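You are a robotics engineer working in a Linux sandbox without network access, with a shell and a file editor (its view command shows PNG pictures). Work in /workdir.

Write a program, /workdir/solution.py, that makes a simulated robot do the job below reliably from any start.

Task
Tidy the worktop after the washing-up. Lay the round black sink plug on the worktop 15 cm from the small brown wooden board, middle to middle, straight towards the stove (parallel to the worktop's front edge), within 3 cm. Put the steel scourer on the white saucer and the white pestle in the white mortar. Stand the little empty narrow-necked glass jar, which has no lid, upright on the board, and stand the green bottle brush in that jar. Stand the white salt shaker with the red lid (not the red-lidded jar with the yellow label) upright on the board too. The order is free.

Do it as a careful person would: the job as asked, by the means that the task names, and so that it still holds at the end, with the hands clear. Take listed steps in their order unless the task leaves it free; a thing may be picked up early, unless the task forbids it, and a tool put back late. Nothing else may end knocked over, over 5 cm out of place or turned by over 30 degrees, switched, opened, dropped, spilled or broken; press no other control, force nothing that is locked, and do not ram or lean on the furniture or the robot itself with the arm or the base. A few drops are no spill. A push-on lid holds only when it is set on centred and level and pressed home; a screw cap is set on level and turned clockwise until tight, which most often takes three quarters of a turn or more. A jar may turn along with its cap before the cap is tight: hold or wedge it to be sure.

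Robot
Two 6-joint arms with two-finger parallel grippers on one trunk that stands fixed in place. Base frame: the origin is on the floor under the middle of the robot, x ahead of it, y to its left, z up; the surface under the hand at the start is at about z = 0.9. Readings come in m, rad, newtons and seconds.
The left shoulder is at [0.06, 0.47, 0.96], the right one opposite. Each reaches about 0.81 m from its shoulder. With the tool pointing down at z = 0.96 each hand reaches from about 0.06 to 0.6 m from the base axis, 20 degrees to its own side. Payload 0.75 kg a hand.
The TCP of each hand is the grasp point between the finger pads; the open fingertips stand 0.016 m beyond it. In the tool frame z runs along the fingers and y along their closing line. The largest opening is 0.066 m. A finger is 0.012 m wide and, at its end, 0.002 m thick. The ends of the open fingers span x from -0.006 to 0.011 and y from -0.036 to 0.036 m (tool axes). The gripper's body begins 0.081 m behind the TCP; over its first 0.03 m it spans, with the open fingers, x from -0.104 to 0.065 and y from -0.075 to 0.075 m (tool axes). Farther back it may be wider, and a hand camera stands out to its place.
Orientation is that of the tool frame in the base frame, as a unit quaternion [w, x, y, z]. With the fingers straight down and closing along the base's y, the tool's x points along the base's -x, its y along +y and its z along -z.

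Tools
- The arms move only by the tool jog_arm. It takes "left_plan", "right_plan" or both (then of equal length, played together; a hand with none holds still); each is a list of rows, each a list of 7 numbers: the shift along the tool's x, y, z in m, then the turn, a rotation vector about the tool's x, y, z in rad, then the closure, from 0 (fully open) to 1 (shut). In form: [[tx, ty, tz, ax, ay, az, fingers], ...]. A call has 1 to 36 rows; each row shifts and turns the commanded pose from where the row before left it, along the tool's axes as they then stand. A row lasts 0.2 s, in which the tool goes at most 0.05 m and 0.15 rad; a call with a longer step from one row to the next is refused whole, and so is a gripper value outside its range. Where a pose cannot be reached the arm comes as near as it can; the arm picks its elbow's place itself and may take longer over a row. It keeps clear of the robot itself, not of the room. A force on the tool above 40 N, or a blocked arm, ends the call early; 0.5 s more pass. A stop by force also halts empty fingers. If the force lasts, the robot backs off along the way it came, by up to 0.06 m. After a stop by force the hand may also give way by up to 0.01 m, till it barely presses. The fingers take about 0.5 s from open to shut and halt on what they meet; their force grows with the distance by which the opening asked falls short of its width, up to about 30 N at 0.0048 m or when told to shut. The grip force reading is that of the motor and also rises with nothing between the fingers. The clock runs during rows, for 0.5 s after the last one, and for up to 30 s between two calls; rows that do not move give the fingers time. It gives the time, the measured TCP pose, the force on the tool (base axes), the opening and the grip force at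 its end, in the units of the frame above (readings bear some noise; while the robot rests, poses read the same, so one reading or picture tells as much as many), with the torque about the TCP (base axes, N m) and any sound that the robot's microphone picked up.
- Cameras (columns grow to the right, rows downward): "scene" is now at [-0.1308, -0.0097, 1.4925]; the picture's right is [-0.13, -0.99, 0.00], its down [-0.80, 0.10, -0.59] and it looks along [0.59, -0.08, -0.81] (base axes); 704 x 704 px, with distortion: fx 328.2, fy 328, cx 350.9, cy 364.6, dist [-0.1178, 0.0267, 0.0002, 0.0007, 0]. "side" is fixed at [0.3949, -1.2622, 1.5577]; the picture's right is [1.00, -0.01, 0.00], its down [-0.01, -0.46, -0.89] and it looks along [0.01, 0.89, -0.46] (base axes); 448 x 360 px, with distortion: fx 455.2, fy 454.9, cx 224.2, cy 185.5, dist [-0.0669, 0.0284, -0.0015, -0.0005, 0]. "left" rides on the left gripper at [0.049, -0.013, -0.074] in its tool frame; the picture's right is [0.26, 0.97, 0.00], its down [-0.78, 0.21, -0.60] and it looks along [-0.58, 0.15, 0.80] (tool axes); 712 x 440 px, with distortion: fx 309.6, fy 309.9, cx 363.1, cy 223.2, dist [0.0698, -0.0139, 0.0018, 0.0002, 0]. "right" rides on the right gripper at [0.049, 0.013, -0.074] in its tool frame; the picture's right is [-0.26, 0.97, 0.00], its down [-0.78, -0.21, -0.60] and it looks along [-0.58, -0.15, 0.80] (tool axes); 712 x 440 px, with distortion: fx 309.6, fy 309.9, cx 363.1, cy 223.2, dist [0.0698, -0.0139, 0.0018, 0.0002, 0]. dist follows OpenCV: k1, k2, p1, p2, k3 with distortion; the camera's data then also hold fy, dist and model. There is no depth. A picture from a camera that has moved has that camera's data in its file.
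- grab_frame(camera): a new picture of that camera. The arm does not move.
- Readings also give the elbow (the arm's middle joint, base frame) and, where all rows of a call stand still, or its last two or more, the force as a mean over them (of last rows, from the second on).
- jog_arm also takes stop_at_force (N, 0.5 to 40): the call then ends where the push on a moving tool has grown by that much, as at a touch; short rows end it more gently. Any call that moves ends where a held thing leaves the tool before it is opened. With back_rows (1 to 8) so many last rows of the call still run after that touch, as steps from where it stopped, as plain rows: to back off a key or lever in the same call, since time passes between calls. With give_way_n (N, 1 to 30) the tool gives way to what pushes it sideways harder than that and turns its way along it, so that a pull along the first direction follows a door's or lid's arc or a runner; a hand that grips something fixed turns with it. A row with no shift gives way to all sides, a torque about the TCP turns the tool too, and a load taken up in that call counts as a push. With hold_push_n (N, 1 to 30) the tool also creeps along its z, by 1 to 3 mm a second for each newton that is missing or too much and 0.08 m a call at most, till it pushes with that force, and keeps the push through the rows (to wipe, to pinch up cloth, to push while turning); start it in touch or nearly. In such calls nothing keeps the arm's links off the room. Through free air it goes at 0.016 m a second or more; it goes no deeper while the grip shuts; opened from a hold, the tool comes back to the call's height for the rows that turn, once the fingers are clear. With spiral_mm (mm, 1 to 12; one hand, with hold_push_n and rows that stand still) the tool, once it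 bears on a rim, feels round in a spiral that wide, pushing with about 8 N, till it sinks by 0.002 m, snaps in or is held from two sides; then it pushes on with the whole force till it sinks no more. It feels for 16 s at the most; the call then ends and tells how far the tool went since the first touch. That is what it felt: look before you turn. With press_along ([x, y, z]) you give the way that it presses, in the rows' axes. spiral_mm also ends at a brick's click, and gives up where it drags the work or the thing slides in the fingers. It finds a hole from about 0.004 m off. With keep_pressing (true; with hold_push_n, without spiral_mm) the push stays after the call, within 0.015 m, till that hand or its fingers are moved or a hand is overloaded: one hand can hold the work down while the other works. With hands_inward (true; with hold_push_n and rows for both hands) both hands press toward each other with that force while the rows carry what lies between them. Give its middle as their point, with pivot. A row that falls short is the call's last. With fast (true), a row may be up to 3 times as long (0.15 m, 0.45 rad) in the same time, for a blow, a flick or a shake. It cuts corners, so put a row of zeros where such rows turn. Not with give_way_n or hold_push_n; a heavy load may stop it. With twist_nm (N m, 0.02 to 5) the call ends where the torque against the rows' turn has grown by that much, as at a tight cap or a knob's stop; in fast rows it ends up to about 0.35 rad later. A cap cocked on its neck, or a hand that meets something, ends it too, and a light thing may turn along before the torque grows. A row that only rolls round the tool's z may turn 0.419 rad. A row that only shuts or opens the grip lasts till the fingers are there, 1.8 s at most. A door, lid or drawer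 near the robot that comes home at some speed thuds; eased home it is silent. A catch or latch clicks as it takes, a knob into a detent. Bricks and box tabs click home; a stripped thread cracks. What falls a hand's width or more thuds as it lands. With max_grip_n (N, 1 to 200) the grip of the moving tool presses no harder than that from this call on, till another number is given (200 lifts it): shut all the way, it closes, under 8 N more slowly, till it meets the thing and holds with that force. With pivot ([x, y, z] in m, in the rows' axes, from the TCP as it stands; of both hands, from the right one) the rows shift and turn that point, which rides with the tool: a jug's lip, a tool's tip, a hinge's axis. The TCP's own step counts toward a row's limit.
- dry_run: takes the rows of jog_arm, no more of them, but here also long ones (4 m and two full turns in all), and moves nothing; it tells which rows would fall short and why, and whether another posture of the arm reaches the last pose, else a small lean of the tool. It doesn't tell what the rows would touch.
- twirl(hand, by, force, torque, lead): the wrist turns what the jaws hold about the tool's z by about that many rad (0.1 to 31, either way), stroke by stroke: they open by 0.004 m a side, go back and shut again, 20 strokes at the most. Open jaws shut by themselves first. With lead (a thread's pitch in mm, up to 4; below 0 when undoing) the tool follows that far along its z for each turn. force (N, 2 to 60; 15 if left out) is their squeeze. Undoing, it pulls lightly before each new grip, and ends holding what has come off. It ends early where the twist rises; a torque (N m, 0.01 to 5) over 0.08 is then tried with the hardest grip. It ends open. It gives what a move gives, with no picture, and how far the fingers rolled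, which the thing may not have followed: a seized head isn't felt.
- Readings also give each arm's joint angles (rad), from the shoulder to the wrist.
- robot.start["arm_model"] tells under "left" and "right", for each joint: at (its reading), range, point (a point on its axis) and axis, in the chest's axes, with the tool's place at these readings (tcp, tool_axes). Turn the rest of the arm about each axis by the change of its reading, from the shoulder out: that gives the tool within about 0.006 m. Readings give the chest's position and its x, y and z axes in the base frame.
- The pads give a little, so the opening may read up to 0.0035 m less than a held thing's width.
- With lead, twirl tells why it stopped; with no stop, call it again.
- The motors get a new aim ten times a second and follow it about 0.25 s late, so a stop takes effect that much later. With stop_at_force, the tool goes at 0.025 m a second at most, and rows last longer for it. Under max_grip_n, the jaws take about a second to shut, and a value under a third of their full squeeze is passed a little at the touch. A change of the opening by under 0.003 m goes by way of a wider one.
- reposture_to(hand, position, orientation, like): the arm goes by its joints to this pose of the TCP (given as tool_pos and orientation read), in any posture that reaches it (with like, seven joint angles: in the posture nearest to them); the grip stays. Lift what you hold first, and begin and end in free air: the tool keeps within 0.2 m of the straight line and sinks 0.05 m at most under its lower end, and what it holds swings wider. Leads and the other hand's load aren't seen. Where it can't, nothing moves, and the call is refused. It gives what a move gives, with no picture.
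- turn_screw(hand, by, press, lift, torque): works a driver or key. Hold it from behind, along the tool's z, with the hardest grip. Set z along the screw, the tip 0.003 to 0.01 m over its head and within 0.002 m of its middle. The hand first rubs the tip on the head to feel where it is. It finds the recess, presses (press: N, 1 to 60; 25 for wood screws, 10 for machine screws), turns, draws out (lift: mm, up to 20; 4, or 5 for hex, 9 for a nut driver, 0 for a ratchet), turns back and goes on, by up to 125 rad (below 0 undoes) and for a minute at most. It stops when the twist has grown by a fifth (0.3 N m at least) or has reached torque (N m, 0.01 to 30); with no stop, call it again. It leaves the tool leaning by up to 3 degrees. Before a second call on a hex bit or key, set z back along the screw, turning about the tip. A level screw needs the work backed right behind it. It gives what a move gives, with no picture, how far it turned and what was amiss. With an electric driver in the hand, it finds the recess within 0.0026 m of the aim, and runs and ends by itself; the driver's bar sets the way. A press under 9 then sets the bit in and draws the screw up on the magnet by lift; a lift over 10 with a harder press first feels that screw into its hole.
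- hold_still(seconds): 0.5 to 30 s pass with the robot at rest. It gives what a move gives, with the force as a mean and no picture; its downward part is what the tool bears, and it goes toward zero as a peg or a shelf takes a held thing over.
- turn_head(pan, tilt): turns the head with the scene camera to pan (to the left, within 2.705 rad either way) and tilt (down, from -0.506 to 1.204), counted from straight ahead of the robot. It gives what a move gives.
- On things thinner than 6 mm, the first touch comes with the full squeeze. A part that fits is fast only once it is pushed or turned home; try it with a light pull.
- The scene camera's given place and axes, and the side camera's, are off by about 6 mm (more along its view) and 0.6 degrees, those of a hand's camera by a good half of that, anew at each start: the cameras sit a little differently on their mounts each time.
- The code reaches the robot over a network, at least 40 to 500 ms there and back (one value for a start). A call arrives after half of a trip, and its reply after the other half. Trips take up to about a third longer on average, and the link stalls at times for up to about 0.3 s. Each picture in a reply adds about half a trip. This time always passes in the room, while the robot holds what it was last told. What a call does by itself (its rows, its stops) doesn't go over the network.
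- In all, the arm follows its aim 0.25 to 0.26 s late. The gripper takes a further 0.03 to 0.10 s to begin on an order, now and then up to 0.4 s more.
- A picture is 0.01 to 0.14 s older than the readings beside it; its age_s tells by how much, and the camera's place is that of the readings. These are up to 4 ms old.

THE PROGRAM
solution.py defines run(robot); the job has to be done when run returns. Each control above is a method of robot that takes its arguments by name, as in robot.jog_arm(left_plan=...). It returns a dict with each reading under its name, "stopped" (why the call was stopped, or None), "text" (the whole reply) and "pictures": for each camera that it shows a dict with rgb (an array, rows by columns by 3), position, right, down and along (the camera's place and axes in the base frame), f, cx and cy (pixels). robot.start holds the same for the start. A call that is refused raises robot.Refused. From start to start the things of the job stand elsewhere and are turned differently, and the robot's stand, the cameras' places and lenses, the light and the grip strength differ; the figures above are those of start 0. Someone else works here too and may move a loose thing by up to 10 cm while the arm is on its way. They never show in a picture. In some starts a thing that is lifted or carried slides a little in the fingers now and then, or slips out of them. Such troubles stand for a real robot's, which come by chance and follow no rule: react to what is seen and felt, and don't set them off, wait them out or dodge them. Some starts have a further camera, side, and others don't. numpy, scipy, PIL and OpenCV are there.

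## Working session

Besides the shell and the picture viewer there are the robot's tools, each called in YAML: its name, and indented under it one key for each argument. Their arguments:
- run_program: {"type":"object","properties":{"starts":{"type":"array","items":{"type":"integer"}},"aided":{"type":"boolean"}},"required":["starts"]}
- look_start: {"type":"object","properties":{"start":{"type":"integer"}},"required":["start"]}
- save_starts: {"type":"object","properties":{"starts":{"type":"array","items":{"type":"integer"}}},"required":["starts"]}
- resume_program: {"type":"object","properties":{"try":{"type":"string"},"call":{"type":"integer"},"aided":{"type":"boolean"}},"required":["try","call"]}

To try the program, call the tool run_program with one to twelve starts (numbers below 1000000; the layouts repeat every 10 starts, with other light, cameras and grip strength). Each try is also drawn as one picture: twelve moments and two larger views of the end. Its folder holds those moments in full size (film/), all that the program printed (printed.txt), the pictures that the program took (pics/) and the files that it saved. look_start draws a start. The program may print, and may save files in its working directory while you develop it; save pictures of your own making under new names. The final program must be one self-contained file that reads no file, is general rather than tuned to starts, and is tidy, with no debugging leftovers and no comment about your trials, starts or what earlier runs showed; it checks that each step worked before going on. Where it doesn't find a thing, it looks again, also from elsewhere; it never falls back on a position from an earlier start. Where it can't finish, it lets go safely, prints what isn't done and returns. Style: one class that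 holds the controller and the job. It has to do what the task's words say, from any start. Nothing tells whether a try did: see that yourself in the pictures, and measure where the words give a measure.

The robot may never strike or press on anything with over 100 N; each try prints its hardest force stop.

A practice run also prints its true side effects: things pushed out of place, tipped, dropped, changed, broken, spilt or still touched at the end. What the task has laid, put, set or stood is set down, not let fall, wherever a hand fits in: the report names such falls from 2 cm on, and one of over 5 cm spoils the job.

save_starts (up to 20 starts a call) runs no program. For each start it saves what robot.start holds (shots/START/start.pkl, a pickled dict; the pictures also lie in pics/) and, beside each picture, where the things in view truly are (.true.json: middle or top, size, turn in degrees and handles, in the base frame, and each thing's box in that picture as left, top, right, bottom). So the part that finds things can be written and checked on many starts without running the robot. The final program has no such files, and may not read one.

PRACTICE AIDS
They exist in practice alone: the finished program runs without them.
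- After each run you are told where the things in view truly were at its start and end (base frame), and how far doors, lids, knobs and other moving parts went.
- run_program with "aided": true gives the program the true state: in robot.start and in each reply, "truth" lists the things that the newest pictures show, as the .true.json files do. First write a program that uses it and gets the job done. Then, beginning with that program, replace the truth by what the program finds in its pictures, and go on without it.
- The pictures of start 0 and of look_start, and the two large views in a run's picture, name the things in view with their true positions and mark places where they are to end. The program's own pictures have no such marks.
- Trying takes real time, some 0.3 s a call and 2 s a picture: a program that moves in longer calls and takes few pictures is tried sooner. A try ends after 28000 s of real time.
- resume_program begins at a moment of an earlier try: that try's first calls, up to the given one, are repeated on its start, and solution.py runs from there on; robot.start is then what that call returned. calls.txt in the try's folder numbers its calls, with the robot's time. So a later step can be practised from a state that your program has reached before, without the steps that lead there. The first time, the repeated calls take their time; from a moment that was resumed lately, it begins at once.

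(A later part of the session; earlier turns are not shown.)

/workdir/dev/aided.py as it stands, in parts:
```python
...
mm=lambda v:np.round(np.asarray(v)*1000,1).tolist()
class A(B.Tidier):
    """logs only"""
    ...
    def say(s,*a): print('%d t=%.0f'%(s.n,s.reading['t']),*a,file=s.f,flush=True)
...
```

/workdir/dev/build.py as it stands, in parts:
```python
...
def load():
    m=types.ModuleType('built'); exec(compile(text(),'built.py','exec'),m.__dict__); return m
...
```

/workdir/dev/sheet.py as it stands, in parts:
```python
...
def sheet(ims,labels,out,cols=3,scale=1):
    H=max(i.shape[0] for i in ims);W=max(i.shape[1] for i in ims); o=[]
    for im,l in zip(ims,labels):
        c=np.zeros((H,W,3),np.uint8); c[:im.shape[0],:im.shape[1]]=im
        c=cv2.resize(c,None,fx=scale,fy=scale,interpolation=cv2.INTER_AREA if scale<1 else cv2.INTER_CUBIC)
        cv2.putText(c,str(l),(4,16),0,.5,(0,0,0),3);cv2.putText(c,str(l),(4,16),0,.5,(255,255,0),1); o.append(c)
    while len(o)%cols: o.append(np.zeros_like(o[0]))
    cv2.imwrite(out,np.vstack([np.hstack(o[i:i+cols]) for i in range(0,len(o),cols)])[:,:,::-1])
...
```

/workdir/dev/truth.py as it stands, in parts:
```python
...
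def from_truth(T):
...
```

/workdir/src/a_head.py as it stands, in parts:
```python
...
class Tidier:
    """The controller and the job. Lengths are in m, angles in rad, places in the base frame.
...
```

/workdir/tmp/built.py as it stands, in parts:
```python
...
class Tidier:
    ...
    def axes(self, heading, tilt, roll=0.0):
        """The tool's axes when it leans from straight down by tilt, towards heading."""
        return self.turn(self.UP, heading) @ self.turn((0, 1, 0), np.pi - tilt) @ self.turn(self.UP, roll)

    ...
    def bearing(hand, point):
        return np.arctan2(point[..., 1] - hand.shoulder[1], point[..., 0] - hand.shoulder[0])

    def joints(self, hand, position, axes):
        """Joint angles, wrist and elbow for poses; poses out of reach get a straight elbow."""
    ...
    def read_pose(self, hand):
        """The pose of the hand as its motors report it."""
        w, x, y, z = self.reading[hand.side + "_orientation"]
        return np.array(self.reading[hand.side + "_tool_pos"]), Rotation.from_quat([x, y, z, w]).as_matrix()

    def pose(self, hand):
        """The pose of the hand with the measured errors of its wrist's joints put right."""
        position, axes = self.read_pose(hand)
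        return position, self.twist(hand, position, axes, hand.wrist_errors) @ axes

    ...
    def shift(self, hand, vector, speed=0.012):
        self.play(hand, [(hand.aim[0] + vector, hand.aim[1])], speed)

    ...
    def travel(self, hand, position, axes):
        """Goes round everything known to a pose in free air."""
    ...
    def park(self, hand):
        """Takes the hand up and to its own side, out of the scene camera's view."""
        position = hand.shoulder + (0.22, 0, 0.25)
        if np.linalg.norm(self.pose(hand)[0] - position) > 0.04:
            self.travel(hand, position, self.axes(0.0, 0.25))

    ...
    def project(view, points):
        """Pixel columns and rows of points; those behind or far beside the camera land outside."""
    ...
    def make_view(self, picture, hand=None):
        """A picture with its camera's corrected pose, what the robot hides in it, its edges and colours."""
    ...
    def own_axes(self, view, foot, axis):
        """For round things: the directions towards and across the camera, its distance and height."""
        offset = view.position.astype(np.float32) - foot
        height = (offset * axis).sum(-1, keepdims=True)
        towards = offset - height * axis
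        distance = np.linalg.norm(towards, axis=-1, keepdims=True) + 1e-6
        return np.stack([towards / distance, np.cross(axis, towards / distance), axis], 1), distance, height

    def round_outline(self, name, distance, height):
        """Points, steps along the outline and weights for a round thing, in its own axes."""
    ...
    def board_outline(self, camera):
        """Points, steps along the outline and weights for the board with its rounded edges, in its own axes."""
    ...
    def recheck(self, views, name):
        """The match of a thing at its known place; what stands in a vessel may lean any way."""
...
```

```bash
cd /workdir; cut -c1-260 runs/008_start0/dev.txt | head -100
```

```text
4 t=6 #1 stock 1 boa:1.01[6,5] ket:0.57 plu:0.90[3,2] sha:0.54[5,5] spi:0.32 sau:0.59[1,2] mor:0.67[2,4] bru:0.89[8,5] sco:0.62[4,-2] jar:0.61[4,6] pes:0.72[3,6] MISSING []
13 t=26 offset [-1.5, -3.7, 0.0] [([-0.9, -3.6, -0.3], [-0.8, -2.6, -1.3]), ([-0.3, 0.8, 5.9], [3.3, 2.5, 3.7])]
14 t=26 #7 stock 1 boa:1.02[4,1] ket:0.57 plu:0.89[1,-2] sha:0.54[4,1] spi:0.32 sau:0.59[0,-1] mor:0.67[1,0] bru:0.91[7,1] sco:0.61[2,-5] jar:0.63[3,2] pes:0.74[2,2] MISSING []
17 t=36 #8 stock 2 boa:1.02[4,1] ket:0.57 plu:0.89[1,-2] sha:0.54[4,1] spi:0.32 sau:0.59[0,-1] mor:0.67[1,0] bru:0.91[7,1] sco:0.61[2,-5] jar:0.33[4,1] pes:0.54[8,2] MISSING []
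20 t=44 #9 stock 3 boa:1.02[4,1] ket:0.57 plu:0.89[1,-2] sha:0.54[4,1] spi:0.32 sau:0.59[0,-1] mor:0.67[1,0] bru:0.91[7,1] sco:0.61[2,-5] jar:0.40[3,2] pes:0.59[2,1] MISSING []
20 t=44 PICK scourer left tilt 0.50 cost 0.2 [464.4, -33.9, 900.0]
23 t=52 #10  examine scourer 0.88 err [1, 2, 0] in tool [0.7, 0.1, 97.9]
26 t=55 #11  examine scourer 0.81 err [1, 1, 0] in tool [0.7, -0.9, 54.5]
30 t=59 #12  examine scourer 0.61 err [6, 0, 0] in tool [-2.4, 3.2, 17.5]
41 t=70    steps [3.2, 3.0, 2.9, 3.2, 3.3, 1.2, 1.0, 0.5] F [-10, -10, -11, -11, -11, -11, -11, -12, -9]
46 t=75 #13   picked width 0.0542 truth [0.464, -0.027, 0.945] 10 err [8, -5, -5]
46 t=75 PUT scourer True cost 0.0 [361.0, 174.5, 908.0]
65 t=96    steps [0.8, 2.2, 3.2, 2.8, 3.2, 3.8, 2.4, 3.5, 2.7, 3.1, 3.4, 2.7, 0.3, 0.1, 0.1] F [-5, -6, -7, -7, -6, -7, -7, -7, -6, -8, -7, -7, -6, -10, -15, -5]
66 t=96 #15   touch width 0.0542 truth [0.355, 0.18, 0.92] 10 err [9, -5, -3]
70 t=102 #16   placed width 0.0659 truth [0.351, 0.181, 0.92] 1 err 
72 t=106 #17 stock 1 boa:1.01[4,1] ket:0.57 plu:0.90[1,-2] sha:0.54[3,1] spi:0.32 sau:0.62[-1,0] mor:0.65[1,0] bru:0.91[7,1] jar:0.57[3,2] pes:0.76[2,1] sco*:0.45[6,-4] MISSING []
72 t=106 PICK plug right tilt 0.30 cost 0.0 [307.4, 22.2, 900.0]
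75 t=113 #18  examine plug 0.82 err [-5, 11, 0] in tool [-10.6, 14.1, 112.8]
77 t=116 #19  examine plug 0.83 err [-5, 11, 0] in tool [-1.5, 0.0, 58.1]
81 t=120 #20  examine plug 0.62 err [-6, 10, 1] in tool [3.9, -1.1, 7.0]
88 t=127 #21   picked width 0.0105 truth [0.303, 0.013, 0.92] 1 err [-4, 14, 1]
88 t=127 PUT plug True cost 0.0 [403.5, -353.1, 900.0]
104 t=146    steps [1.8, 1.6, 1.7, 1.2, 2.1, 2.9, 3.1, 3.3, 2.6, 0.5, 0.7, -0.1] F [-3, -3, -5, -5, -7, -6, -7, -7, -8, -7, -12, -18, -10]
105 t=146 #23   touch width 0.0105 truth [0.401, -0.36, 0.912] 0 err [3, 7, 2]
109 t=152 #24   placed width 0.0508 truth [0.402, -0.361, 0.912] 0 err 
111 t=156 #25 stock 1 boa:1.01[4,1] ket:0.55 sha:0.55[4,1] spi:0.32 sau:0.61[-1,0] mor:0.65[1,0] bru:0.90[6,1] jar:0.61[3,2] pes:0.75[2,1] sco*:0.45[6,-4] plu*:0.85[4,2] MISSING []
111 t=156 PICK pestle right tilt 0.70 cost 1.5 [596.0, -137.1, 900.0]
114 t=162 #26  examine pestle 0.90 err [-2, 8, -2] in tool [-4.1, 7.8, 103.5]
116 t=165 #27  examine pestle 0.76 err [-1, 9, -2] in tool [-0.8, -2.4, 46.8]
118 t=167 #28  examine pestle 0.63 err [-1, 9, 0] in tool [-2.7, 0.0, -6.3]
126 t=176 #29   picked width 0.0178 truth [0.594, -0.138, 0.985] 1 err [-2, 10, -1]
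126 t=176 PUT pestle False cost 0.0 [330.4, 0.0, 900.0]
134 t=188    steps [0.9, 1.3, 1.6, 0.2, 0.3] F [-1, -2, -3, -2, -4, 2]
135 t=188 #30   touch width 0.0178 truth [0.335, -0.014, 0.978] 3 err [-7, 14, 6]
139 t=193 #31   placed width 0.0588 truth [0.336, -0.014, 0.962] 0 err 
141 t=198 #32 stock 1 boa:1.01[4,1] ket:0.56 sha:0.52[3,1] spi:0.32 sau:0.63[-1,0] mor:0.65[1,0] bru:0.89[6,1] jar:0.58[3,2] sco*:0.43[6,-4] plu*:0.85[4,2] pes:0.63[487,-637] MISSING []
144 t=209 #33 stock 2 boa:1.01[4,1] ket:0.56 sha:0.52[3,1] spi:0.32 sau:0.63[-1,0] mor:0.65[1,0] bru:0.89[6,1] jar:0.42[3,2] sco*:0.43[6,-4] plu*:0.85[4,1] pes:0.49[495,-644] MISSING []
147 t=222 #34 stock 3 boa:1.01[4,1] ket:0.56 sha:0.52[3,1] spi:0.32 sau:0.63[-1,0] mor:0.65[1,0] bru:0.89[6,1] jar:0.45[3,2] sco*:0.43[6,-4] plu*:0.85[4,2] pes:0.48[507,-653] MISSING []
147 t=222 PICK shaker right tilt 0.80 cost 0.1 [598.4, -78.1, 900.0]
150 t=234 #35  examine shaker 0.59 err [-8, 10, 6] in tool [-4.3, 16.2, 90.7]
152 t=236 #36  examine shaker 0.59 err [-8, 11, 6] in tool [-1.4, 1.0, 46.6]
156 t=240 #37  examine shaker 0.44 err [-7, 12, 7] in tool [-2.0, 0.1, -6.2]
164 t=249 #38   picked width 0.0433 truth [0.596, -0.078, 0.969] 0 err [-7, 11, 7]
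164 t=249 PUT shaker True cost 0.0 [445.2, -202.6, 912.0]
172 t=259    steps [0.8, 0.8, -0.3, 0.4] F [-1, -2, -3, -4, 2]
173 t=259 #40   touch width 0.043 truth [0.45, -0.214, 0.984] 5 err [-6, 12, 7]
177 t=265 #41   placed width 0.0659 truth [0.452, -0.211, 0.968] 0 err 
179 t=269 #42 stock 1 boa:0.93[5,1] ket:0.56 spi:0.63 sau:0.62[-1,0] mor:0.65[1,0] bru:0.89[7,1] jar:0.56[3,2] sco*:0.45[6,-4] plu*:0.84[4,2] pes:0.63[507,-653] sha*:0.60[5,0] MISSING []
179 t=269 PICK jar right tilt 0.70 cost 0.1 [647.8, -199.0, 900.0]
182 t=276 #43  examine jar 0.53 err [-2, 10, 5] in tool [-6.7, 11.4, 94.0]
184 t=278 #44  examine jar 0.43 err [-4, 10, 6] in tool [-0.2, 0.0, 42.8]
186 t=280 #45  examine jar 0.47 err [-3, 10, 6] in tool [0.7, -1.1, -3.1]
191 t=285 #46   picked width 0.0401 truth [0.646, -0.199, 0.963] 1 err [-3, 9, 5]
191 t=285 PUT jar True cost 0.0 [359.8, -203.7, 912.0]
202 t=301    steps [3.9, 2.4, 2.7, 2.6, 0.1, -0.1, 0.0] F [-7, -3, -7, -6, -9, -12, -14, -8]
203 t=301 #48   touch width 0.0401 truth [0.367, -0.212, 0.958] 0 err [-6, 11, 6]
207 t=306 #49   placed width 0.0659 truth [0.367, -0.212, 0.958] 0 err 
209 t=310 #50 stock 1 boa:0.63[6,1] ket:0.56 spi:0.65 sau:0.62[-1,0] mor:0.65[1,0] bru:0.89[6,1] sco*:0.44[6,-4] plu*:0.85[4,2] pes:0.64[507,-653] sha*:0.57[6,1] jar*:0.58[5,0] MISSING []
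209 t=310 PICK brush right tilt 1.85 cost 1.4 [344.2, -344.0, 904.5]
212 t=321 #51  examine brush 0.45 err [5, -1, -3] in tool [-2.2, -3.4, 115.5]
215 t=324 #52  examine brush 0.50 err [5, 3, -3] in tool [4.1, -0.5, 59.0]
218 t=327 #53  examine brush 0.50 err [4, 1, -3] in tool [-2.5, -1.5, 25.0]
225 t=334    steps [-0.1, 0.2, 0.3, 0.0] F [6, -2, -14, -22, -17]
230 t=339 #54   picked width 0.0078 truth [0.338, -0.44, 0.933] 89 err [1, 1, 7]
230 t=339 PUT brush True cost 0.5 [372.1, -212.4, 917.0]
237 t=357 #57  sight tip-mouth [31.6, -13.4, 12.8] axis [-0.022 -0.003  1.   ] mid-jar [29.5, -13.6, 199.8] true [28.0, -12.0, 203.0] 1
241 t=361 #59  sight tip-mouth [-2.4, 2.1, 20.2] axis [-0.012 -0.002  1.   ] mid-jar [-3.6, 1.9, 207.2] true [-5.0, 4.0, 211.0] 1
246 t=364 #61  sight tip-mouth [0.7, -0.5, 21.5] axis [-0.008  0.007  1.   ] mid-jar [-0.1, 0.1, 208.5] true [-2.0, 3.0, 212.0] 1
248 t=364 #63  sight tip-mouth [0.6, -0.2, 21.5] axis [-0.008  0.005  1.   ] mid-jar [-0.2, 0.2, 208.4] true [-2.0, 3.0, 213.0] 1
253 t=370 #65  sight tip-mouth [0.8, -1.4, 8.1] axis [-0.007 -0.     1.   ] mid-jar [0.2, -1.4, 195.1] true [-2.0, 1.0, 199.0] 1
270 t=389    steps [3.5, 2.5, 2.9, 2.7, 2.6, 3.3, 3.2, 2.7, 3.6, 2.3, 3.3, 0.2, 0.3, 0.0] F [-10, -11, -9, -9, -10, -10, -9, -10, -9, -10, -9, -10, -12, -13, -3]
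271 t=389 #66   touch width 0.0078 truth [0.367, -0.212, 1.012] 2 err [6, -2, -4]
275 t=394 #67   placed width 0.0487 truth [0.362, -0.215, 1.012] 5 err 
278 t=407 #68 stock 1 boa:0.62[5,1] ket:0.56 spi:0.64 sau:0.62[-1,0] mor:0.66[1,0] sco*:0.42[7,-4] plu*:0.84[4,2] pes:0.64[507,-653] sha*:0.59[5,1] jar*:0.68[5,0] bru:0.63[35,-16] MISSING []
278 t=407 PICK brush right tilt 1.65 cost 0.5 [440.2, -247.7, 927.1]
281 t=417 SETBACK the brush is not where it was
281 t=417 #69  examine brush 0.63 err [35, -16, -2] in tool [1.1, -2.1, 113.3]
281 t=417 RECOVER
284 t=425 #70 stock 1 boa:0.62[5,1] ket:0.56 spi:0.62 sau:0.63[-1,-1] mor:0.67[1,0] sco*:0.44[6,-4] plu*:0.87[4,1] pes:0.64[507,-653] sha*:0.60[5,1] jar*:0.64[5,0] bru:0.50[34,-16] MISSING []
284 t=425 PICK brush right tilt 1.65 cost 0.5 [439.8, -247.5, 927.1]
287 t=434 SETBACK the brush is not where it was
287 t=434 #71  examine brush 0.50 err [34, -16, -2] in tool [1.2, -2.7, 113.2]
287 t=434 RECOVER
290 t=442 #72 stock 1 boa:0.62[5,1] ket:0.56 spi:0.63 sau:0.64[-1,0] mor:0.67[1,0] sco*:0.45[7,-4] plu*:0.86[4,2] pes:0.64[507,-653] sha*:0.60[5,1] jar*:0.66[5,0] bru:0.40[35,-16] MISSING []
290 t=442 PICK brush right tilt 1.65 cost 0.5 [440.1, -247.6, 927.1]
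293 t=451 SETBACK the brush is not where it was
293 t=451 #73  examine brush 0.40 err [35, -16, -2] in tool [0.3, -1.8, 112.9]
293 t=451 RECOVER
295 t=457 SETBACK the right arm did not arrive
295 t=457 RECOVER
297 t=463 #74 stock 1 boa:0.63[5,1] ket:0.56 spi:0.63 sau:0.63[-1,0] mor:0.66[1,0] sco*:0.44[7,-4] plu*:0.85[4,2] pes:0.64[507,-653] sha*:0.60[5,1] jar*:0.54[5,0] bru:0.32[35,-16] MISSING []
297 t=463 PICK brush right tilt 1.65 cost 0.5 [440.1, -247.6, 927.1]
299 t=472 SETBACK the right arm did not arrive
299 t=472 RECOVER
301 t=476 #75 stock 1 boa:0.62[5,1] ket:0.54 spi:0.64 sau:0.62[-1,0] mor:0.66[1,0] sco*:0.44[6,-4] plu*:0.86[4,2] pes:0.63[507,-653] sha*:0.59[5,1] jar*:0.64[5,0] bru:0.32[35,-16] MISSING []
301 t=476 PICK brush right tilt 1.65 cost 0.5 [440.1, -247.6, 927.1]
303 t=483 SETBACK the right arm did not arrive
303 t=483 RECOVER
305 t=487 #76 stock 1 boa:0.62[5,1] ket:0.56 spi:0.65 sau:0.63[-1,0] mor:0.66[1,0] sco*:0.44[6,-4] plu*:0.86[4,1] pes:0.64[507,-653] sha*:0.60[5,1] jar*:0.66[5,0] bru:0.32[35,-16] MISSING []
305 t=487 PICK brush right tilt 1.65 cost 0.5 [440.1, -247.7, 927.1]
```

```bash
cd /workdir; cat > dev/lg.sh <<'EOF'
#!/bin/bash
# compact log
grep -v RECOVER $1/dev.txt | sed -E 's/ t=[0-9]+//; s/ MISSING \[\]//; s/ ket:[0-9.]+//; s/, /,/g' | cut -c1-${2:-200}
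EOF
chmod +x dev/lg.sh; dev/lg.sh runs/008_start7 | sed -n 1,82p
cat > dev/ev.py <<'EOF'
import sys,time,glob,copy; sys.path.insert(0,'/workdir/dev')
from geo import *; from data import shot; from truth import *; import build; from sheet import sheet
B=build.load()
def mk(d): return B.Tidier(Record(start=d))
_L={}
def log(run):
    if run not in _L: _L.clear(); _L[run]=pickle.load(open(f'/workdir/runs/{run}/log.pkl','rb'))
    return _L[run]
def pic(e): c=dict(e[1]); c['rgb']=cv2.imdecode(c['png'],1); return c
def at(run,i):
    "controller in the state of log entry i, its view, truth"
    L=log(run); e=L[i]; t=mk(L[0][1]); st=copy.deepcopy(e[4])
    for k,h in st.pop('hands').items(): vars(t.hands[k]).update(vars(h))
    vars(t).update(st); t.reading=e[2]; c=pic(e)
    return t,t.make_view(c,t.hands.get(c['camera'])),e[3]
def err(n,thing,T):
    t=T[NAMES[n]]; return np.round((thing.foot+thing.axis*t['size'][2]/2-t['centre'])*1000).astype(int).tolist()
def outline(t,v,name,thing,im,col=(0,255,0),k=1,off=(0,0)):
    foot=np.float32(thing.foot)[None]
    if name=='board':
        ax=np.float32(thing.long_side)[None]; fr=np.float32(np.stack([ax,np.cross(UP,ax),0*ax+UP],1)); P,S,W=t.board_outline(np.einsum("nij,nj->ni", fr, v.position - foot))
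    else:
        fr,d,h=t.own_axes(v,foot,np.float32(thing.axis)[None]); P,S,W=t.round_outline(name,d,h)
    P=(foot[:,None]+P@fr)[0]; u,w=t.project(v,P)
    for a,b,c in zip(u,w,W[0]):
        if c>0.25 and abs(a)<5000 and abs(b)<5000: cv2.circle(im,(int(((a-off[0]+.5)*k-.5)*16),int(((b-off[1]+.5)*k-.5)*16)),14,col,-1,cv2.LINE_AA,4)
def show(t,v,things={},k=None,box=None,mask=False):
    if box is None: box=(170,230,610,470) if v.rgb.shape[0]==704 else (0,0,712,440)
    k=k or 712/(box[2]-box[0]); im=v.rgb.copy()
    if mask: im[v.free==0]//=2
    im=cv2.resize(im[box[1]:box[3],box[0]:box[2]],None,fx=k,fy=k,interpolation=cv2.INTER_CUBIC)
    for n,th in (things.items() if isinstance(things,dict) else things): outline(t,v,n,th,im,k=k,off=box[:2])
    return im
if __name__=='__main__':
    ims=[];lab=[]
    for a in sys.argv[3:]:
        run,idx=a.split(':')
        for i in map(int,idx.split(',')):
            t,v,T=at(run,i); L=log(run); ims.append(show(t,v,L[min(i+1,len(L)-1)][4]['things'] if sys.argv[2]=='o' else {})); lab.append(f'{run} {i} {L[i][0]}')
    sheet(ims,lab,'/workdir/tmp/s.png',int(sys.argv[1]))
EOF
python3 dev/ev.py 2 o 008_start0:32,34,68,59
```

```text
4 #1 stock 1 boa:0.93[-5,2] plu:0.97[-6,2] sha:0.53[-8,2] spi:0.59 sau:0.69[-7,-1] mor:0.54[-7,1] bru:1.01[-5,5] sco:0.69[-6,3] jar:0.51[-6,4] pes:0.57[160,-450]
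13 offset [13.8,2.3,0.0] [([-0.7,-1.2,2.2],[1.6,-0.9,1.3]),([0.7,-0.0,1.8],[1.7,-3.3,-1.0])]
14 #7 stock 1 boa:0.94[9,5] plu:0.97[8,4] sha:0.53[6,5] spi:0.59 sau:0.69[7,2] mor:0.53[7,3] bru:1.01[9,8] sco:0.69[8,4] jar:0.49[8,6] pes:0.57[174,-448]
17 #8 stock 2 boa:0.94[9,4] plu:0.97[8,4] sha:0.53[6,5] spi:0.59 sau:0.69[7,2] mor:0.53[6,3] bru:1.01[9,8] sco:0.69[8,4] jar:0.41[8,6] pes:0.49[4,6]
20 #9 stock 3 boa:0.94[9,4] plu:0.97[8,4] sha:0.53[6,5] spi:0.59 sau:0.69[7,2] mor:0.53[6,3] bru:1.01[9,8] sco:0.69[8,4] jar:0.35[8,6] pes:0.49[5,5]
20 PICK scourer left tilt 0.30 cost 0.0 [489.9,205.4,900.0]
23 #10  examine scourer 0.96 err [1,3,0] in tool [0.8,-4.9,104.7]
26 #11  examine scourer 0.92 err [1,2,0] in tool [0.9,0.7,54.2]
28 #12  examine scourer 0.89 err [0,1,0] in tool [0.2,-1.8,18.1]
35    steps [3.8,3.8,2.4,3.3,1.2,0.2,0.1] F [-5,-5,-4,-5,-5,-8,-12,-9]
40 #13   picked width 0.0602 truth [0.482,0.204,0.931] 12 err [0,0,-4]
40 PUT scourer True cost 0.0 [374.9,424.6,908.0]
57    steps [3.0,3.0,3.6,3.3,2.9,2.9,2.6,3.6,2.2,3.3,0.9,0.1,0.0] F [-7,-7,-7,-7,-7,-8,-7,-8,-7,-8,-7,-14,-20,-11]
58 #15   touch width 0.0602 truth [0.376,0.425,0.921] 9 err [2,-1,-3]
62 #16   placed width 0.0659 truth [0.372,0.426,0.92] 10 err 
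64 #17 stock 1 boa:0.94[9,5] plu:0.97[8,4] sha:0.53[6,5] spi:0.59 sau:0.67[7,1] mor:0.53[6,3] bru:1.01[9,8] jar:0.49[8,6] pes:0.57[182,-451] sco*:0.63[4,5]
67 #18 stock 2 boa:0.94[9,4] plu:0.97[8,4] sha:0.53[6,5] spi:0.59 sau:0.67[7,1] mor:0.53[6,3] bru:1.01[9,8] jar:0.41[8,6] sco*:0.63[4,5] pes:0.50[5,5]
70 #19 stock 3 boa:0.94[9,5] plu:0.97[8,4] sha:0.53[6,5] spi:0.59 sau:0.67[7,1] mor:0.53[6,3] bru:1.01[9,8] jar:0.35[8,6] sco*:0.63[4,5] pes:0.51[5,5]
70 PICK plug left tilt 0.70 cost 0.5 [377.9,204.0,900.0]
73 #20  examine plug 0.87 err [4,0,-4] in tool [7.6,-7.7,115.5]
77 #21  examine plug 0.84 err [4,0,-4] in tool [-0.6,0.3,56.8]
81 #22  examine plug 0.54 err [3,0,-3] in tool [2.1,0.4,8.7]
86 #23   picked width 0.0105 truth [0.37,0.203,0.927] 3 err [2,1,-3]
86 PUT plug True cost 0.6 [413.2,-105.5,900.0]
101    steps [3.1,3.1,3.0,3.3,2.8,4.5,2.3,2.4,1.7,0.1,0.1] F [-7,-6,-7,-7,-6,-6,-6,-6,-6,-7,-9,-3]
102 #25   touch width 0.0105 truth [0.413,-0.108,0.912] 1 err [1,-1,-2]
106 #26   placed width 0.0513 truth [0.41,-0.108,0.912] 0 err 
108 #27 stock 1 boa:0.94[9,4] sha:0.53[6,5] spi:0.59 sau:0.66[7,1] mor:0.52[6,3] bru:1.00[9,8] jar:0.48[8,6] sco*:0.62[5,-1] pes:0.56[157,-441] plu*:0.93[7,6]
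111 #28 stock 2 boa:0.93[9,5] sha:0.53[6,5] spi:0.59 sau:0.66[7,1] mor:0.52[6,3] bru:1.00[9,8] jar:0.41[8,6] sco*:0.62[5,-1] plu*:0.93[7,6] pes:0.50[5,5]
114 #29 stock 3 boa:0.94[9,4] sha:0.53[6,5] spi:0.59 sau:0.66[7,1] mor:0.52[6,3] bru:1.00[9,8] jar:0.36[8,6] sco*:0.62[5,-1] plu*:0.93[7,6] pes:0.50[5,5]
114 PICK pestle left tilt 0.80 cost 0.0 [581.8,135.1,900.0]
117 #30  examine pestle 0.81 err [14,-5,-6] in tool [-10.1,-4.0,110.3]
119 #31  examine pestle 0.75 err [10,-2,-2] in tool [1.2,0.1,41.4]
121 #32  examine pestle 0.73 err [4,0,0] in tool [2.3,-0.4,-10.2]
129 #33   picked width 0.017 truth [0.577,0.129,0.991] 1 err [4,0,-2]
129 PUT pestle True cost 0.1 [621.3,325.4,912.0]
149    steps [2.4,1.5,2.6,0.1,2.7,1.1,2.2,1.8,1.9,2.3,1.6,3.7,2.6,2.6,2.8] F [-4,-4,-3,-4,-4,-4,-5,-5,-5,-5,-6,-7,-6,-5,-5,-7]
150 #35   touch width 0.017 truth [0.614,0.324,0.978] 3 err [5,0,0]
154 #36   placed width 0.0594 truth [0.617,0.322,0.974] 0 err 
156 #37 stock 1 boa:0.93[9,5] sha:0.62[6,5] spi:0.59 sau:0.67[7,1] mor:0.50[6,3] bru:1.01[9,8] jar:0.52[8,6] sco*:0.61[4,5] plu*:0.93[7,6] pes*:0.62[22,9]
156 PICK shaker left tilt 0.90 cost 0.2 [701.8,153.5,900.0]
159 #38  examine shaker 0.56 err [2,1,-2] in tool [-3.0,-5.4,97.5]
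161 #39  examine shaker 0.59 err [1,1,-2] in tool [1.1,-0.3,44.2]
163 #40  examine shaker 0.44 err [2,1,-3] in tool [0.3,0.6,-3.2]
168 #41   picked width 0.0421 truth [0.696,0.148,0.987] 1 err [2,2,-3]
168 PUT shaker True cost 0.0 [455.5,61.4,912.0]
176    steps [1.7,0.7,-0.1,0.5] F [-1,-1,-3,-4,0]
177 #43   touch width 0.0421 truth [0.452,0.059,0.996] 1 err [3,2,-3]
181 #44   placed width 0.0659 truth [0.453,0.06,0.968] 0 err 
183 #45 stock 1 boa:0.70[9,4] spi:0.56 sau:0.67[7,1] mor:0.50[6,4] bru:1.00[10,8] jar:0.45[8,6] sco*:0.62[5,-1] plu*:0.93[7,6] pes*:0.61[22,9] sha*:0.68[7,6]
183 PICK jar right tilt 0.80 cost 0.1 [549.2,-13.0,900.0]
186 #46  examine jar 0.45 err [4,2,-4] in tool [1.7,2.9,94.6]
188 #47  examine jar 0.35 err [9,8,-4] in tool [-5.6,0.3,51.3]
190 #48  examine jar 0.36 err [3,1,-5] in tool [7.4,-0.5,-10.1]
198 #49   picked width 0.04 truth [0.541,-0.019,0.975] 0 err [3,1,-6]
198 PUT jar True cost 0.0 [370.0,43.6,912.0]
215    steps [2.5,3.4,3.1,3.8,2.9,2.7,2.8,3.7,2.5,2.7,1.0,0.3,0.2] F [-5,-6,-5,-6,-5,-5,-5,-6,-6,-6,-5,-8,-7,-4]
216 #51   touch width 0.0397 truth [0.368,0.046,0.958] 0 err [3,1,-6]
220 #52   placed width 0.0659 truth [0.368,0.047,0.958] 0 err 
222 #53 stock 1 boa:0.58[9,5] spi:0.57 sau:0.66[7,1] mor:0.51[6,3] bru:1.01[9,8] sco*:0.62[4,5] plu*:0.93[7,6] pes*:0.61[22,9] sha*:0.63[7,6] jar*:0.60[2,-3]
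222 PICK brush right tilt 1.85 cost 1.7 [397.2,-137.3,904.5]
225 #54  examine brush 0.49 err [6,3,-3] in tool [-0.0,-2.1,112.6]
229 #55  examine brush 0.48 err [6,1,-3] in tool [-0.4,2.5,58.3]
232 #56  examine brush 0.45 err [5,-5,-3] in tool [-5.8,-0.8,27.8]
239    steps [0.3,1.3,0.1,0.0] F [1,-4,-6,-11,-6]
244 #57   picked width 0.0078 truth [0.387,-0.241,0.932] 88 err [3,-5,1]
244 PUT brush True cost 0.5 [370.0,43.6,917.0]
251 #60  sight tip-mouth [-0.1,-12.1,29.0] axis [0.025 0.033 0.999] mid-jar [2.3,-9.0,215.9] true [3.0,-9.0,218.0] 2
255 #62  sight tip-mouth [-0.7,1.1,22.0] axis [0.019 0.03  0.999] mid-jar [1.0,4.0,209.0] true [2.0,4.0,211.0] 2
257 #64  sight tip-mouth [-0.3,1.4,22.0] axis [0.009 0.031 0.999] mid-jar [0.6,4.3,208.9] true [2.0,4.0,211.0] 2
261 #66  sight tip-mouth [0.3,0.6,7.3] axis [0.015 0.025 1.   ] mid-jar [1.7,2.9,194.3] true [3.0,3.0,195.0] 2
276    steps [3.2,3.2,3.3,2.9,2.9,3.0,3.4,2.9,3.0,0.5,0.0,0.1] F [-6,-6,-6,-7,-6,-6,-7,-6,-6,-6,-7,-8,-4]
277 #67   touch width 0.0078 truth [0.37,0.047,1.012] 1 err [1,-4,-2]
281 #68   placed width 0.0486 truth [0.367,0.041,1.012] 3 err 
284 #69 stock 1 boa:0.57[9,5] spi:0.56 sau:0.68[7,1] mor:0.51[6,3] sco*:0.62[5,-1] plu*:0.94[7,6] pes*:0.61[22,9] sha:0.32[3,18] jar*:0.62[2,-3] bru:0.41[31,5]
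284 PICK brush left tilt 1.65 cost 0.5 [435.5,50.6,925.7]
287 SETBACK the brush is not where it was
287 #70  examine brush 0.41 err [31,5,1] in tool [0.6,-1.5,114.1]
290 #71 stock 1 boa:0.57[9,5] spi:0.56 sau:0.67[7,1] mor:0.52[6,3] sco*:0.62[5,-1] plu*:0.93[7,6] pes*:0.61[22,9] sha:0.32[3,18] jar*:0.63[2,-3] bru:0.41[31,5]
290 PICK brush left tilt 1.65 cost 0.5 [435.5,50.6,925.7]
293 SETBACK the brush is not where it was
293 #72  examine brush 0.41 err [31,5,1] in tool [0.0,-0.9,114.4]
```

View /workdir/tmp/s.png

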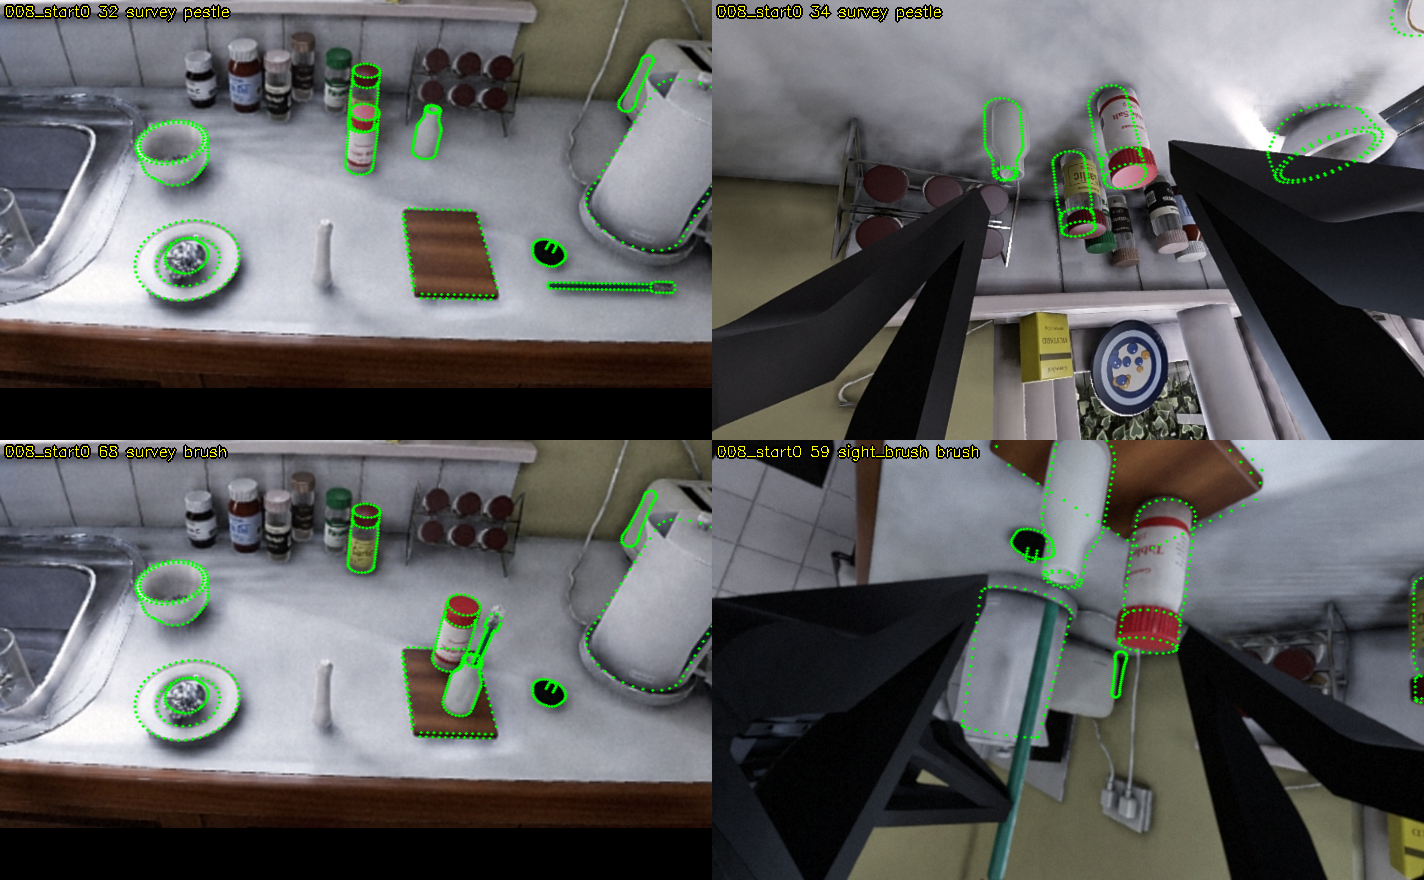

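```bash
cd /workdir; cat > dev/t20.py <<'EOF'
from ev import *
for run,side,idx in(('008_start0','right',range(66,79)),('008_start7','left',range(68,80))):
    L=log(run)
    for i in idx:
        if i>=len(L): break
        e=L[i]; h=e[4]['hands'][side]; t=mk(L[0][1]); t.reading=e[2]; p,R=t.read_pose(h)
        print(i,e[0],e[1]['call'],np.round(e[2][side+'_joint angles'],2),'pos',p.round(3),'aim-pos',((h.aim[0]-p)*1000).round(),'ang %.1f'%np.degrees(Rot.from_matrix(h.aim[1]@R.T).magnitude()))
t,v,T=at('008_start0',32); r=t.recheck([v],'pestle'); print(r.score,err('pestle',r,T))
EOF
cd dev; python3 t20.py
```

```text
66 extra brush 271 [ 0.8   0.04  0.    2.69  0.06 -1.49 -0.14] pos [ 0.333 -0.206  1.048] aim-pos [ 0.  1. -8.] ang 1.7
67 extra brush 275 [ 0.87  0.04  0.    2.94  0.13 -1.7  -0.14] pos [ 0.28  -0.249  1.019] aim-pos [-2. -1.  2.] ang 0.5
68 survey brush 278 [ 0.04 -0.54  0.    1.59 -0.06  1.8  -0.03] pos [ 0.275 -0.472  1.207] aim-pos [5. 2. 3.] ang 0.7
69 examine brush 281 [ 0.03 -0.29  0.    2.89 -0.92 -1.33  0.34] pos [ 0.306 -0.309  1.028] aim-pos [ 3.  0. -1.] ang 0.6
70 survey brush 284 [ 0.04 -0.54  0.    1.58 -0.05  1.8  -0.03] pos [ 0.275 -0.472  1.208] aim-pos [5. 2. 2.] ang 1.0
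71 examine brush 287 [ 0.04 -0.29  0.    2.89 -0.91 -1.33  0.33] pos [ 0.306 -0.308  1.028] aim-pos [ 4. -0. -0.] ang 0.7
72 survey brush 290 [ 0.04 -0.53  0.    1.58 -0.05  1.8  -0.03] pos [ 0.276 -0.472  1.208] aim-pos [4. 2. 2.] ang 1.0
73 examine brush 293 [ 0.03 -0.29  0.    2.89 -0.92 -1.33  0.34] pos [ 0.307 -0.308  1.027] aim-pos [ 3.  0. -0.] ang 0.5
74 survey brush 297 [ 0.08 -0.57  0.    1.59 -0.08  1.77  0.  ] pos [ 0.273 -0.469  1.214] aim-pos [ 7. -1. -4.] ang 3.4
75 survey brush 301 [ 0.09 -0.52  0.    1.59 -0.09  1.79  0.01] pos [ 0.281 -0.467  1.204] aim-pos [-1. -3.  6.] ang 0.5
76 survey brush 305 [ 0.06 -0.53  0.    1.58 -0.07  1.8  -0.01] pos [ 0.278 -0.469  1.209] aim-pos [ 2. -1.  1.] ang 0.8
77 examine brush 308 [ 0.05 -0.29  0.    2.89 -0.9  -1.33  0.33] pos [ 0.306 -0.306  1.028] aim-pos [ 3. -3. -0.] ang 0.6
78 survey brush 311 [ 0.06 -0.53  0.    1.58 -0.07  1.8  -0.01] pos [ 0.278 -0.47   1.209] aim-pos [ 2. -0.  1.] ang 0.8
68 extra brush 281 [ 0.93 -0.28  0.    1.99  0.04  0.65  0.01] pos [0.302 0.136 1.082] aim-pos [ 2. -1. -2.] ang 0.1
69 survey brush 284 [-0.06 -0.49  0.    1.53  0.06  1.87 -0.03] pos [0.277 0.472 1.21 ] aim-pos [ 3. -3. -0.] ang 0.8
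70 examine brush 287 [ 0.94 -0.05  0.    2.56  0.06 -1.   -0.  ] pos [0.317 0.136 1.032] aim-pos [ 1. -3. -1.] ang 0.4
71 survey brush 290 [-0.05 -0.49  0.    1.54  0.05  1.86 -0.02] pos [0.277 0.471 1.208] aim-pos [ 3. -1.  2.] ang 0.8
72 examine brush 293 [ 0.94 -0.05  0.    2.56  0.07 -1.   -0.  ] pos [0.317 0.136 1.032] aim-pos [ 2. -3. -0.] ang 0.5
73 survey brush 296 [-0.05 -0.49  0.    1.54  0.06  1.86 -0.02] pos [0.276 0.471 1.209] aim-pos [ 4. -1.  1.] ang 0.9
74 survey brush 303 [-0.08 -0.49  0.    1.53  0.08  1.86 -0.04] pos [0.278 0.473 1.212] aim-pos [ 2. -3. -2.] ang 1.6
75 examine brush 306 [ 0.93 -0.06  0.    2.53  0.05 -0.99  0.  ] pos [0.321 0.132 1.047] aim-pos [ -3.   1. -15.] ang 1.7
76 survey brush 309 [-0.08 -0.49  0.    1.53  0.08  1.86 -0.04] pos [0.278 0.474 1.212] aim-pos [ 2. -4. -2.] ang 1.6
77 examine brush 312 [ 0.93 -0.06  0.    2.54  0.04 -0.99  0.01] pos [0.32  0.135 1.04 ] aim-pos [-1. -2. -9.] ang 0.6
78 survey brush 316 [-0.09 -0.49  0.    1.52  0.08  1.86 -0.04] pos [0.277 0.474 1.213] aim-pos [ 3. -4. -3.] ang 1.9
79 examine brush 319 [ 0.93 -0.06  0.    2.54  0.06 -0.98 -0.  ] pos [0.32  0.135 1.042] aim-pos [ -1.  -3. -10.] ang 0.8
0.41809189319610596 [3, 0, 0]
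```

```bash
cd /workdir; cat > dev/exp1.py <<'EOF'
from aided import *
def run(robot):
    s=A(robot); s.things,s.front=from_truth(s.T); h=s.hands['right']; h.wrist_errors=np.radians([3.3,2.5,3.7])
    L=pickle.load(open('/workdir/runs/008_start0/log.pkl','rb')); keep=s.reading; s.reading=L[73][2]; P,R=s.pose(h); s.reading=keep
    J=lambda:np.round(s.reading['right_joint angles'],2)
    s.park(h)
    old=s.call
    def call(c,**k):
        if c=='jog_arm' and s.split:
            rows=k['right_plan']
            for i in range(0,len(rows),4): r=old(c,right_plan=rows[i:i+4]); s.say('   ',J())
            return r
        r=old(c,**k); s.last=r['text']; return r
    s.call=call; s.split=False
    for i in range(4):
        for f in (lambda:s.travel(h,P,R),lambda:s.park(h)):
            try: f(); s.say('ok',J())
            except s.Setback as e: s.say(e,J(),s.last[:300].replace('\n','|'))
    def rp(p,R,like):
        x,y,z,w=Rot.from_matrix(R).as_quat(); t=s.reading['t']
        r=old('reposture_to',hand='right',position=list(map(float,p)),orientation=[w,x,y,z],like=like); h.aim=(p,R)
        s.say('repost %.1f'%(s.reading['t']-t),J(),mm(s.read_pose(h)[0]-p),r['text'][:260].replace('\n','|'))
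    p0=np.array([.36,-.35,1.15])
    for tilt in(.5,1.0,1.5,1.0,.2):
        R=s.axes(s.bearing(h,p0)+.15,tilt); a=s.joints(h,p0,R)[0]; s.say('want',a.round(2))
        try: rp(p0,R,[*map(float,a[:2]),0.,*map(float,a[2:])])
        except s.Setback as e: s.say(e)
    p0=np.array([.45,-.1,.95]); R=s.axes(s.bearing(h,p0),.6); s.travel(h,p0,R); s.say('before',mm(s.read_pose(h)[0]),mm(h.aim[0]))
    t=s.reading['t']; r=old('jog_arm',right_plan=[[0]*6+[0.]]*20,hold_push_n=2,press_along=list(map(float,-s.read_pose(h)[1][2])))
    s.say('%.1f'%(s.reading['t']-t),mm(s.read_pose(h)[0]),r['text'].replace('\n','|'))
    s.shift(h,np.array([0,0,.05])); s.say(mm(s.read_pose(h)[0]))
    s.shift(h,np.array([0,0,.05])); s.say(mm(s.read_pose(h)[0]))
EOF
cat > solution.py <<'EOF'
import sys; sys.path.insert(0,'/workdir/dev')
from exp1 import run
EOF
python3 -c "
import pickle;d=pickle.load(open('shots/0/start.pkl','rb'))
for j in d['arm_model']['right']['joints'] if 'joints' in d['arm_model']['right'] else [d['arm_model']['right']]: print(str(j)[:600])"
```

```text
{'at': [0.85573, -0.00838, 0.0, 1.26117, -0.00017, 1.8977, 0.85416], 'range': [[-3.05433, 3.05433], [-1.81514, 1.22173], [0.0, 0.0], [0.03491, 3.10669], [-3.05433, 3.05433], [-1.8326, 2.19911], [-3.05433, 3.05433]], 'point': [[0.06, -0.47, -0.048], [0.06, -0.47, 0.0], [0.06, -0.47, 0.0], [0.0974, -0.4269, 0.3005], [0.2219, -0.2835, 0.363], [0.2842, -0.2118, 0.3943], [0.2836, -0.2125, 0.2896]], 'axis': [[0.0, 0.0, 1.0], [-0.7551, 0.6557, 0.0], [0.0, 0.0, 0.0], [-0.7551, 0.6557, 0.0], [0.6228, 0.7172, 0.3128], [-0.755, 0.6557, -0.0002], [-0.0056, -0.0067, -1.0]], 'slides': [False, False, False, 
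```

run_program:
  starts: [0]
  aided: true

```text
start 0: the program ran to its end; ended at 82 s after 18 calls; force stops 0; side effects: none; picture: runs/009_start0/film.png
truly, at the start (base frame, m): sink plug middle [0.306, 0.024, 0.912], turned -10.0 degrees; worktop beside the sink top [0.39, -0.07, 0.9], turned -90.0 degrees; steel scourer middle [0.462, -0.029, 0.915], turned 158.0 degrees; saucer middle [0.361, 0.176, 0.91], turned -157.0 degrees; pestle middle [0.594, -0.138, 0.962], turned -110.0 degrees; mortar middle [0.567, 0.239, 0.933], turned 128.0 degrees; bottle brush jar middle [0.645, -0.201, 0.946], turned -115.0 degrees; small wooden board middle [0.398, -0.204, 0.906], turned -90.0 degrees; bottle brush middle [0.339, -0.44, 0.907], turned 0.0 degrees; soap bottle top [0.645, -0.201, 0.905], turned -115.0 degrees; salt shaker middle [0.595, -0.079, 0.956], turned -88.0 degrees; salt shaker lid middle [0.595, -0.079, 1.004], turned -88.0 degrees; kettle lid middle [0.475, -0.539, 1.143], turned to -0.0 degrees (shut 0.0, open 82.0); electric kettle middle [0.457, -0.562, 1.036], turned -128.0 degrees; pint glass middle [0.505, 0.575, 0.804], turned -90.0 degrees; kettle base middle [0.478, -0.535, 0.911], turned -128.0 degrees
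truly, at the end (base frame, m): sink plug middle [0.306, 0.024, 0.912], turned -10.0 degrees; worktop beside the sink top [0.39, -0.07, 0.9], turned -90.0 degrees; steel scourer middle [0.462, -0.029, 0.915], turned 158.0 degrees; saucer middle [0.361, 0.176, 0.91], turned -157.0 degrees; pestle middle [0.594, -0.138, 0.962], turned -110.0 degrees; mortar middle [0.567, 0.239, 0.933], turned 128.0 degrees; bottle brush jar middle [0.645, -0.201, 0.946], turned -115.0 degrees; small wooden board middle [0.396, -0.207, 0.906], turned -90.0 degrees; bottle brush middle [0.339, -0.44, 0.907], turned 0.0 degrees; soap bottle top [0.645, -0.201, 0.905], turned -115.0 degrees; salt shaker middle [0.595, -0.079, 0.956], turned -88.0 degrees; salt shaker lid middle [0.595, -0.079, 1.004], turned -88.0 degrees; garlic jar lid middle [0.713, -0.087, 1.014], turned -92.0 degrees; garlic jar middle [0.713, -0.087, 0.961], turned -92.0 degrees; paprika jar lid middle [0.726, -0.214, 0.977], turned -98.0 degrees; cumin jar lid middle [0.718, -0.272, 0.977], turned -98.0 degrees
truly, parts that move: kettle lid turns from 0 (shut) to 82 (open) degrees: -0 at the start, -0 to -0 on the way, -0 at the end; kettle switch turns from 0 (shut) to 14 (open) degrees: -0 at the start, -0 to -0 on the way, -0 at the end
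```

```bash
cd /workdir; cat runs/009_start0/dev.txt | cut -c1-1200
```

```text
2 t=10 ok [ 0.04 -0.3   0.    2.9  -0.91 -1.32  0.34]
3 t=17 ok [ 0.04 -0.54  0.    1.58 -0.06  1.8  -0.02]
4 t=24 ok [ 0.04 -0.3   0.    2.9  -0.91 -1.32  0.34]
5 t=31 ok [ 0.04 -0.54  0.    1.58 -0.05  1.79 -0.02]
6 t=38 ok [ 0.04 -0.3   0.    2.89 -0.91 -1.33  0.34]
7 t=45 ok [ 0.05 -0.53  0.    1.58 -0.06  1.8  -0.02]
8 t=53 ok [ 0.04 -0.29  0.    2.89 -0.91 -1.33  0.34]
9 t=60 ok [ 0.06 -0.53  0.    1.58 -0.06  1.8  -0.01]
9 t=60 want [ 0.32 -0.41  1.75  0.11  1.3  -0.21]
10 t=61 repost 1.5 [ 0.31 -0.41  0.    1.75  0.1   1.32 -0.21] [-1.1, -2.6, 1.2] t: 61.4|left_tool_pos: [0.3004, 0.4707, 1.1578]|left_orientation: [-0.005, 0.0, 1.0, 0.0]|left_force: [-0.3, -0.4, 0.4]|left_moment: [-0.02, 0.0, 0.01]|left_width: 0.0659|left_gripper_force: 0.1|left_joint angles: [-0.003, -0.335, 0.0, 1.585, 0.0, 1.902, -0.00
10 t=61 want [ 0.22 -0.67  2.16  0.4   0.72 -0.48]
11 t=63 repost 1.5 [ 0.22 -0.65  0.    2.15  0.39  0.73 -0.47] [3.2, 1.6, -7.7] t: 62.9|left_tool_pos: [0.3004, 0.4707, 1.1578]|left_orientation: [-0.005, 0.0, 1.0, 0.0]|left_force: [-0.4, 0.5, 0.5]|left_moment: [-0.02, 0.01, -0.01]|left_width: 0.0659|left_gripper_force: 0.0|left_joint angles: [-0.003, -0.335, 0.0, 1.585, 0.0, 1.902, -0.0
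11 t=63 want [ 0.15 -0.77  2.52 -1.32 -0.39  1.28]
12 t=66 repost 2.9 [ 0.16 -0.75  0.    2.52 -1.33 -0.38  1.28] [3.9, 0.4, -6.0] t: 65.8|left_tool_pos: [0.3004, 0.4707, 1.1578]|left_orientation: [-0.005, 0.0, 1.0, 0.0]|left_force: [-0.8, 0.6, -0.1]|left_moment: [0.0, 0.01, 0.02]|left_width: 0.0659|left_gripper_force: 0.1|left_joint angles: [-0.003, -0.335, 0.0, 1.585, 0.0, 1.902, -0.005
12 t=66 want [ 0.22 -0.67  2.16  0.4   0.72 -0.48]
13 t=69 repost 2.8 [ 0.22 -0.66  0.    2.15  0.39  0.72 -0.47] [2.5, 0.7, -4.1] t: 68.6|left_tool_pos: [0.3004, 0.4707, 1.1578]|left_orientation: [-0.005, 0.0, 1.0, 0.0]|left_force: [-0.7, -0.6, -0.2]|left_moment: [0.01, 0.04, -0.02]|left_width: 0.0659|left_gripper_force: 0.0|left_joint angles: [-0.003, -0.335, 0.0, 1.585, 0.0, 1.902, -0.
13 t=69 want [ 0.36 -0.21  1.51  0.03  1.64 -0.17]
14 t=71 repost 2.0 [ 0.35 -0.22  0.    1.53  0.04  1.64 -0.17] [-0.8, -0.9, -4.1] t: 70.6|left_tool_pos: [0.3004, 0.4708, 1.1578]|left_orientation: [-0.005, 0.0, 1.0, 0.0]|left_force: [-0.7, 0.0, -0.1]|left_moment: [0.04, -0.01, 0.02]|left_width: 0.0659|left_gripper_force: 0.0|left_joint angles: [-0.003, -0.335, 0.0, 1.585, 0.0, 1.902, -0.0
15 t=74 before [447.2, -103.3, 942.2] [450.0, -100.0, 950.0]
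16 t=79 4.7 [449.6, -98.1, 924.8] t: 78.9|left_tool_pos: [0.3004, 0.4707, 1.1578]|left_orientation: [-0.005, 0.0, 1.0, 0.0]|left_force: [-0.1, 0.3, 0.7]|left_mean force: [-0.22, -0.12, -0.24]|left_moment: [-0.03, -0.02, 0.06]|left_width: 0.0659|left_gripper_force: 0.0|left_joint angles: [-0.003, -0.333, 0.0, 1.585, 0.0, 1.902, -0.005]|left_elbow: [0.0181, 0.4698, 1.263]|right_tool_pos: [0.4496, -0.0981, 0.9248]|right_orientation: [0.303, -0.397, 0.862, 0.087]|right_force: [0.5, 1.0, 7.8]|right_mean force: [-0.79, -1.0, 5.71]|right_moment: [-0.33, 0.26, -0.08]|right_width: 0.0659|right_gripper_force: 0.1|right_joint angles: [0.777, 0.33, 0.0, 1.724, -0.089, 0.449, -0.019]|right_elbow: [0.1699, -0.3621, 1.2242]|right joints allow a turn about the tool's z of: [2.967, -2.967]|chest position: [-0.0001, -0.0002, 0.96]|chest axes: [[1.0, 0.0, 0.0001], [0.0, 1.0, 0.0], [-0.0001, 0.0, 1.0]]|head pan, tilt: [-0.127, 0.937]
17 t=81 [447.0, -101.0, 945.8]
18 t=82 [449.1, -99.5, 995.5]
```

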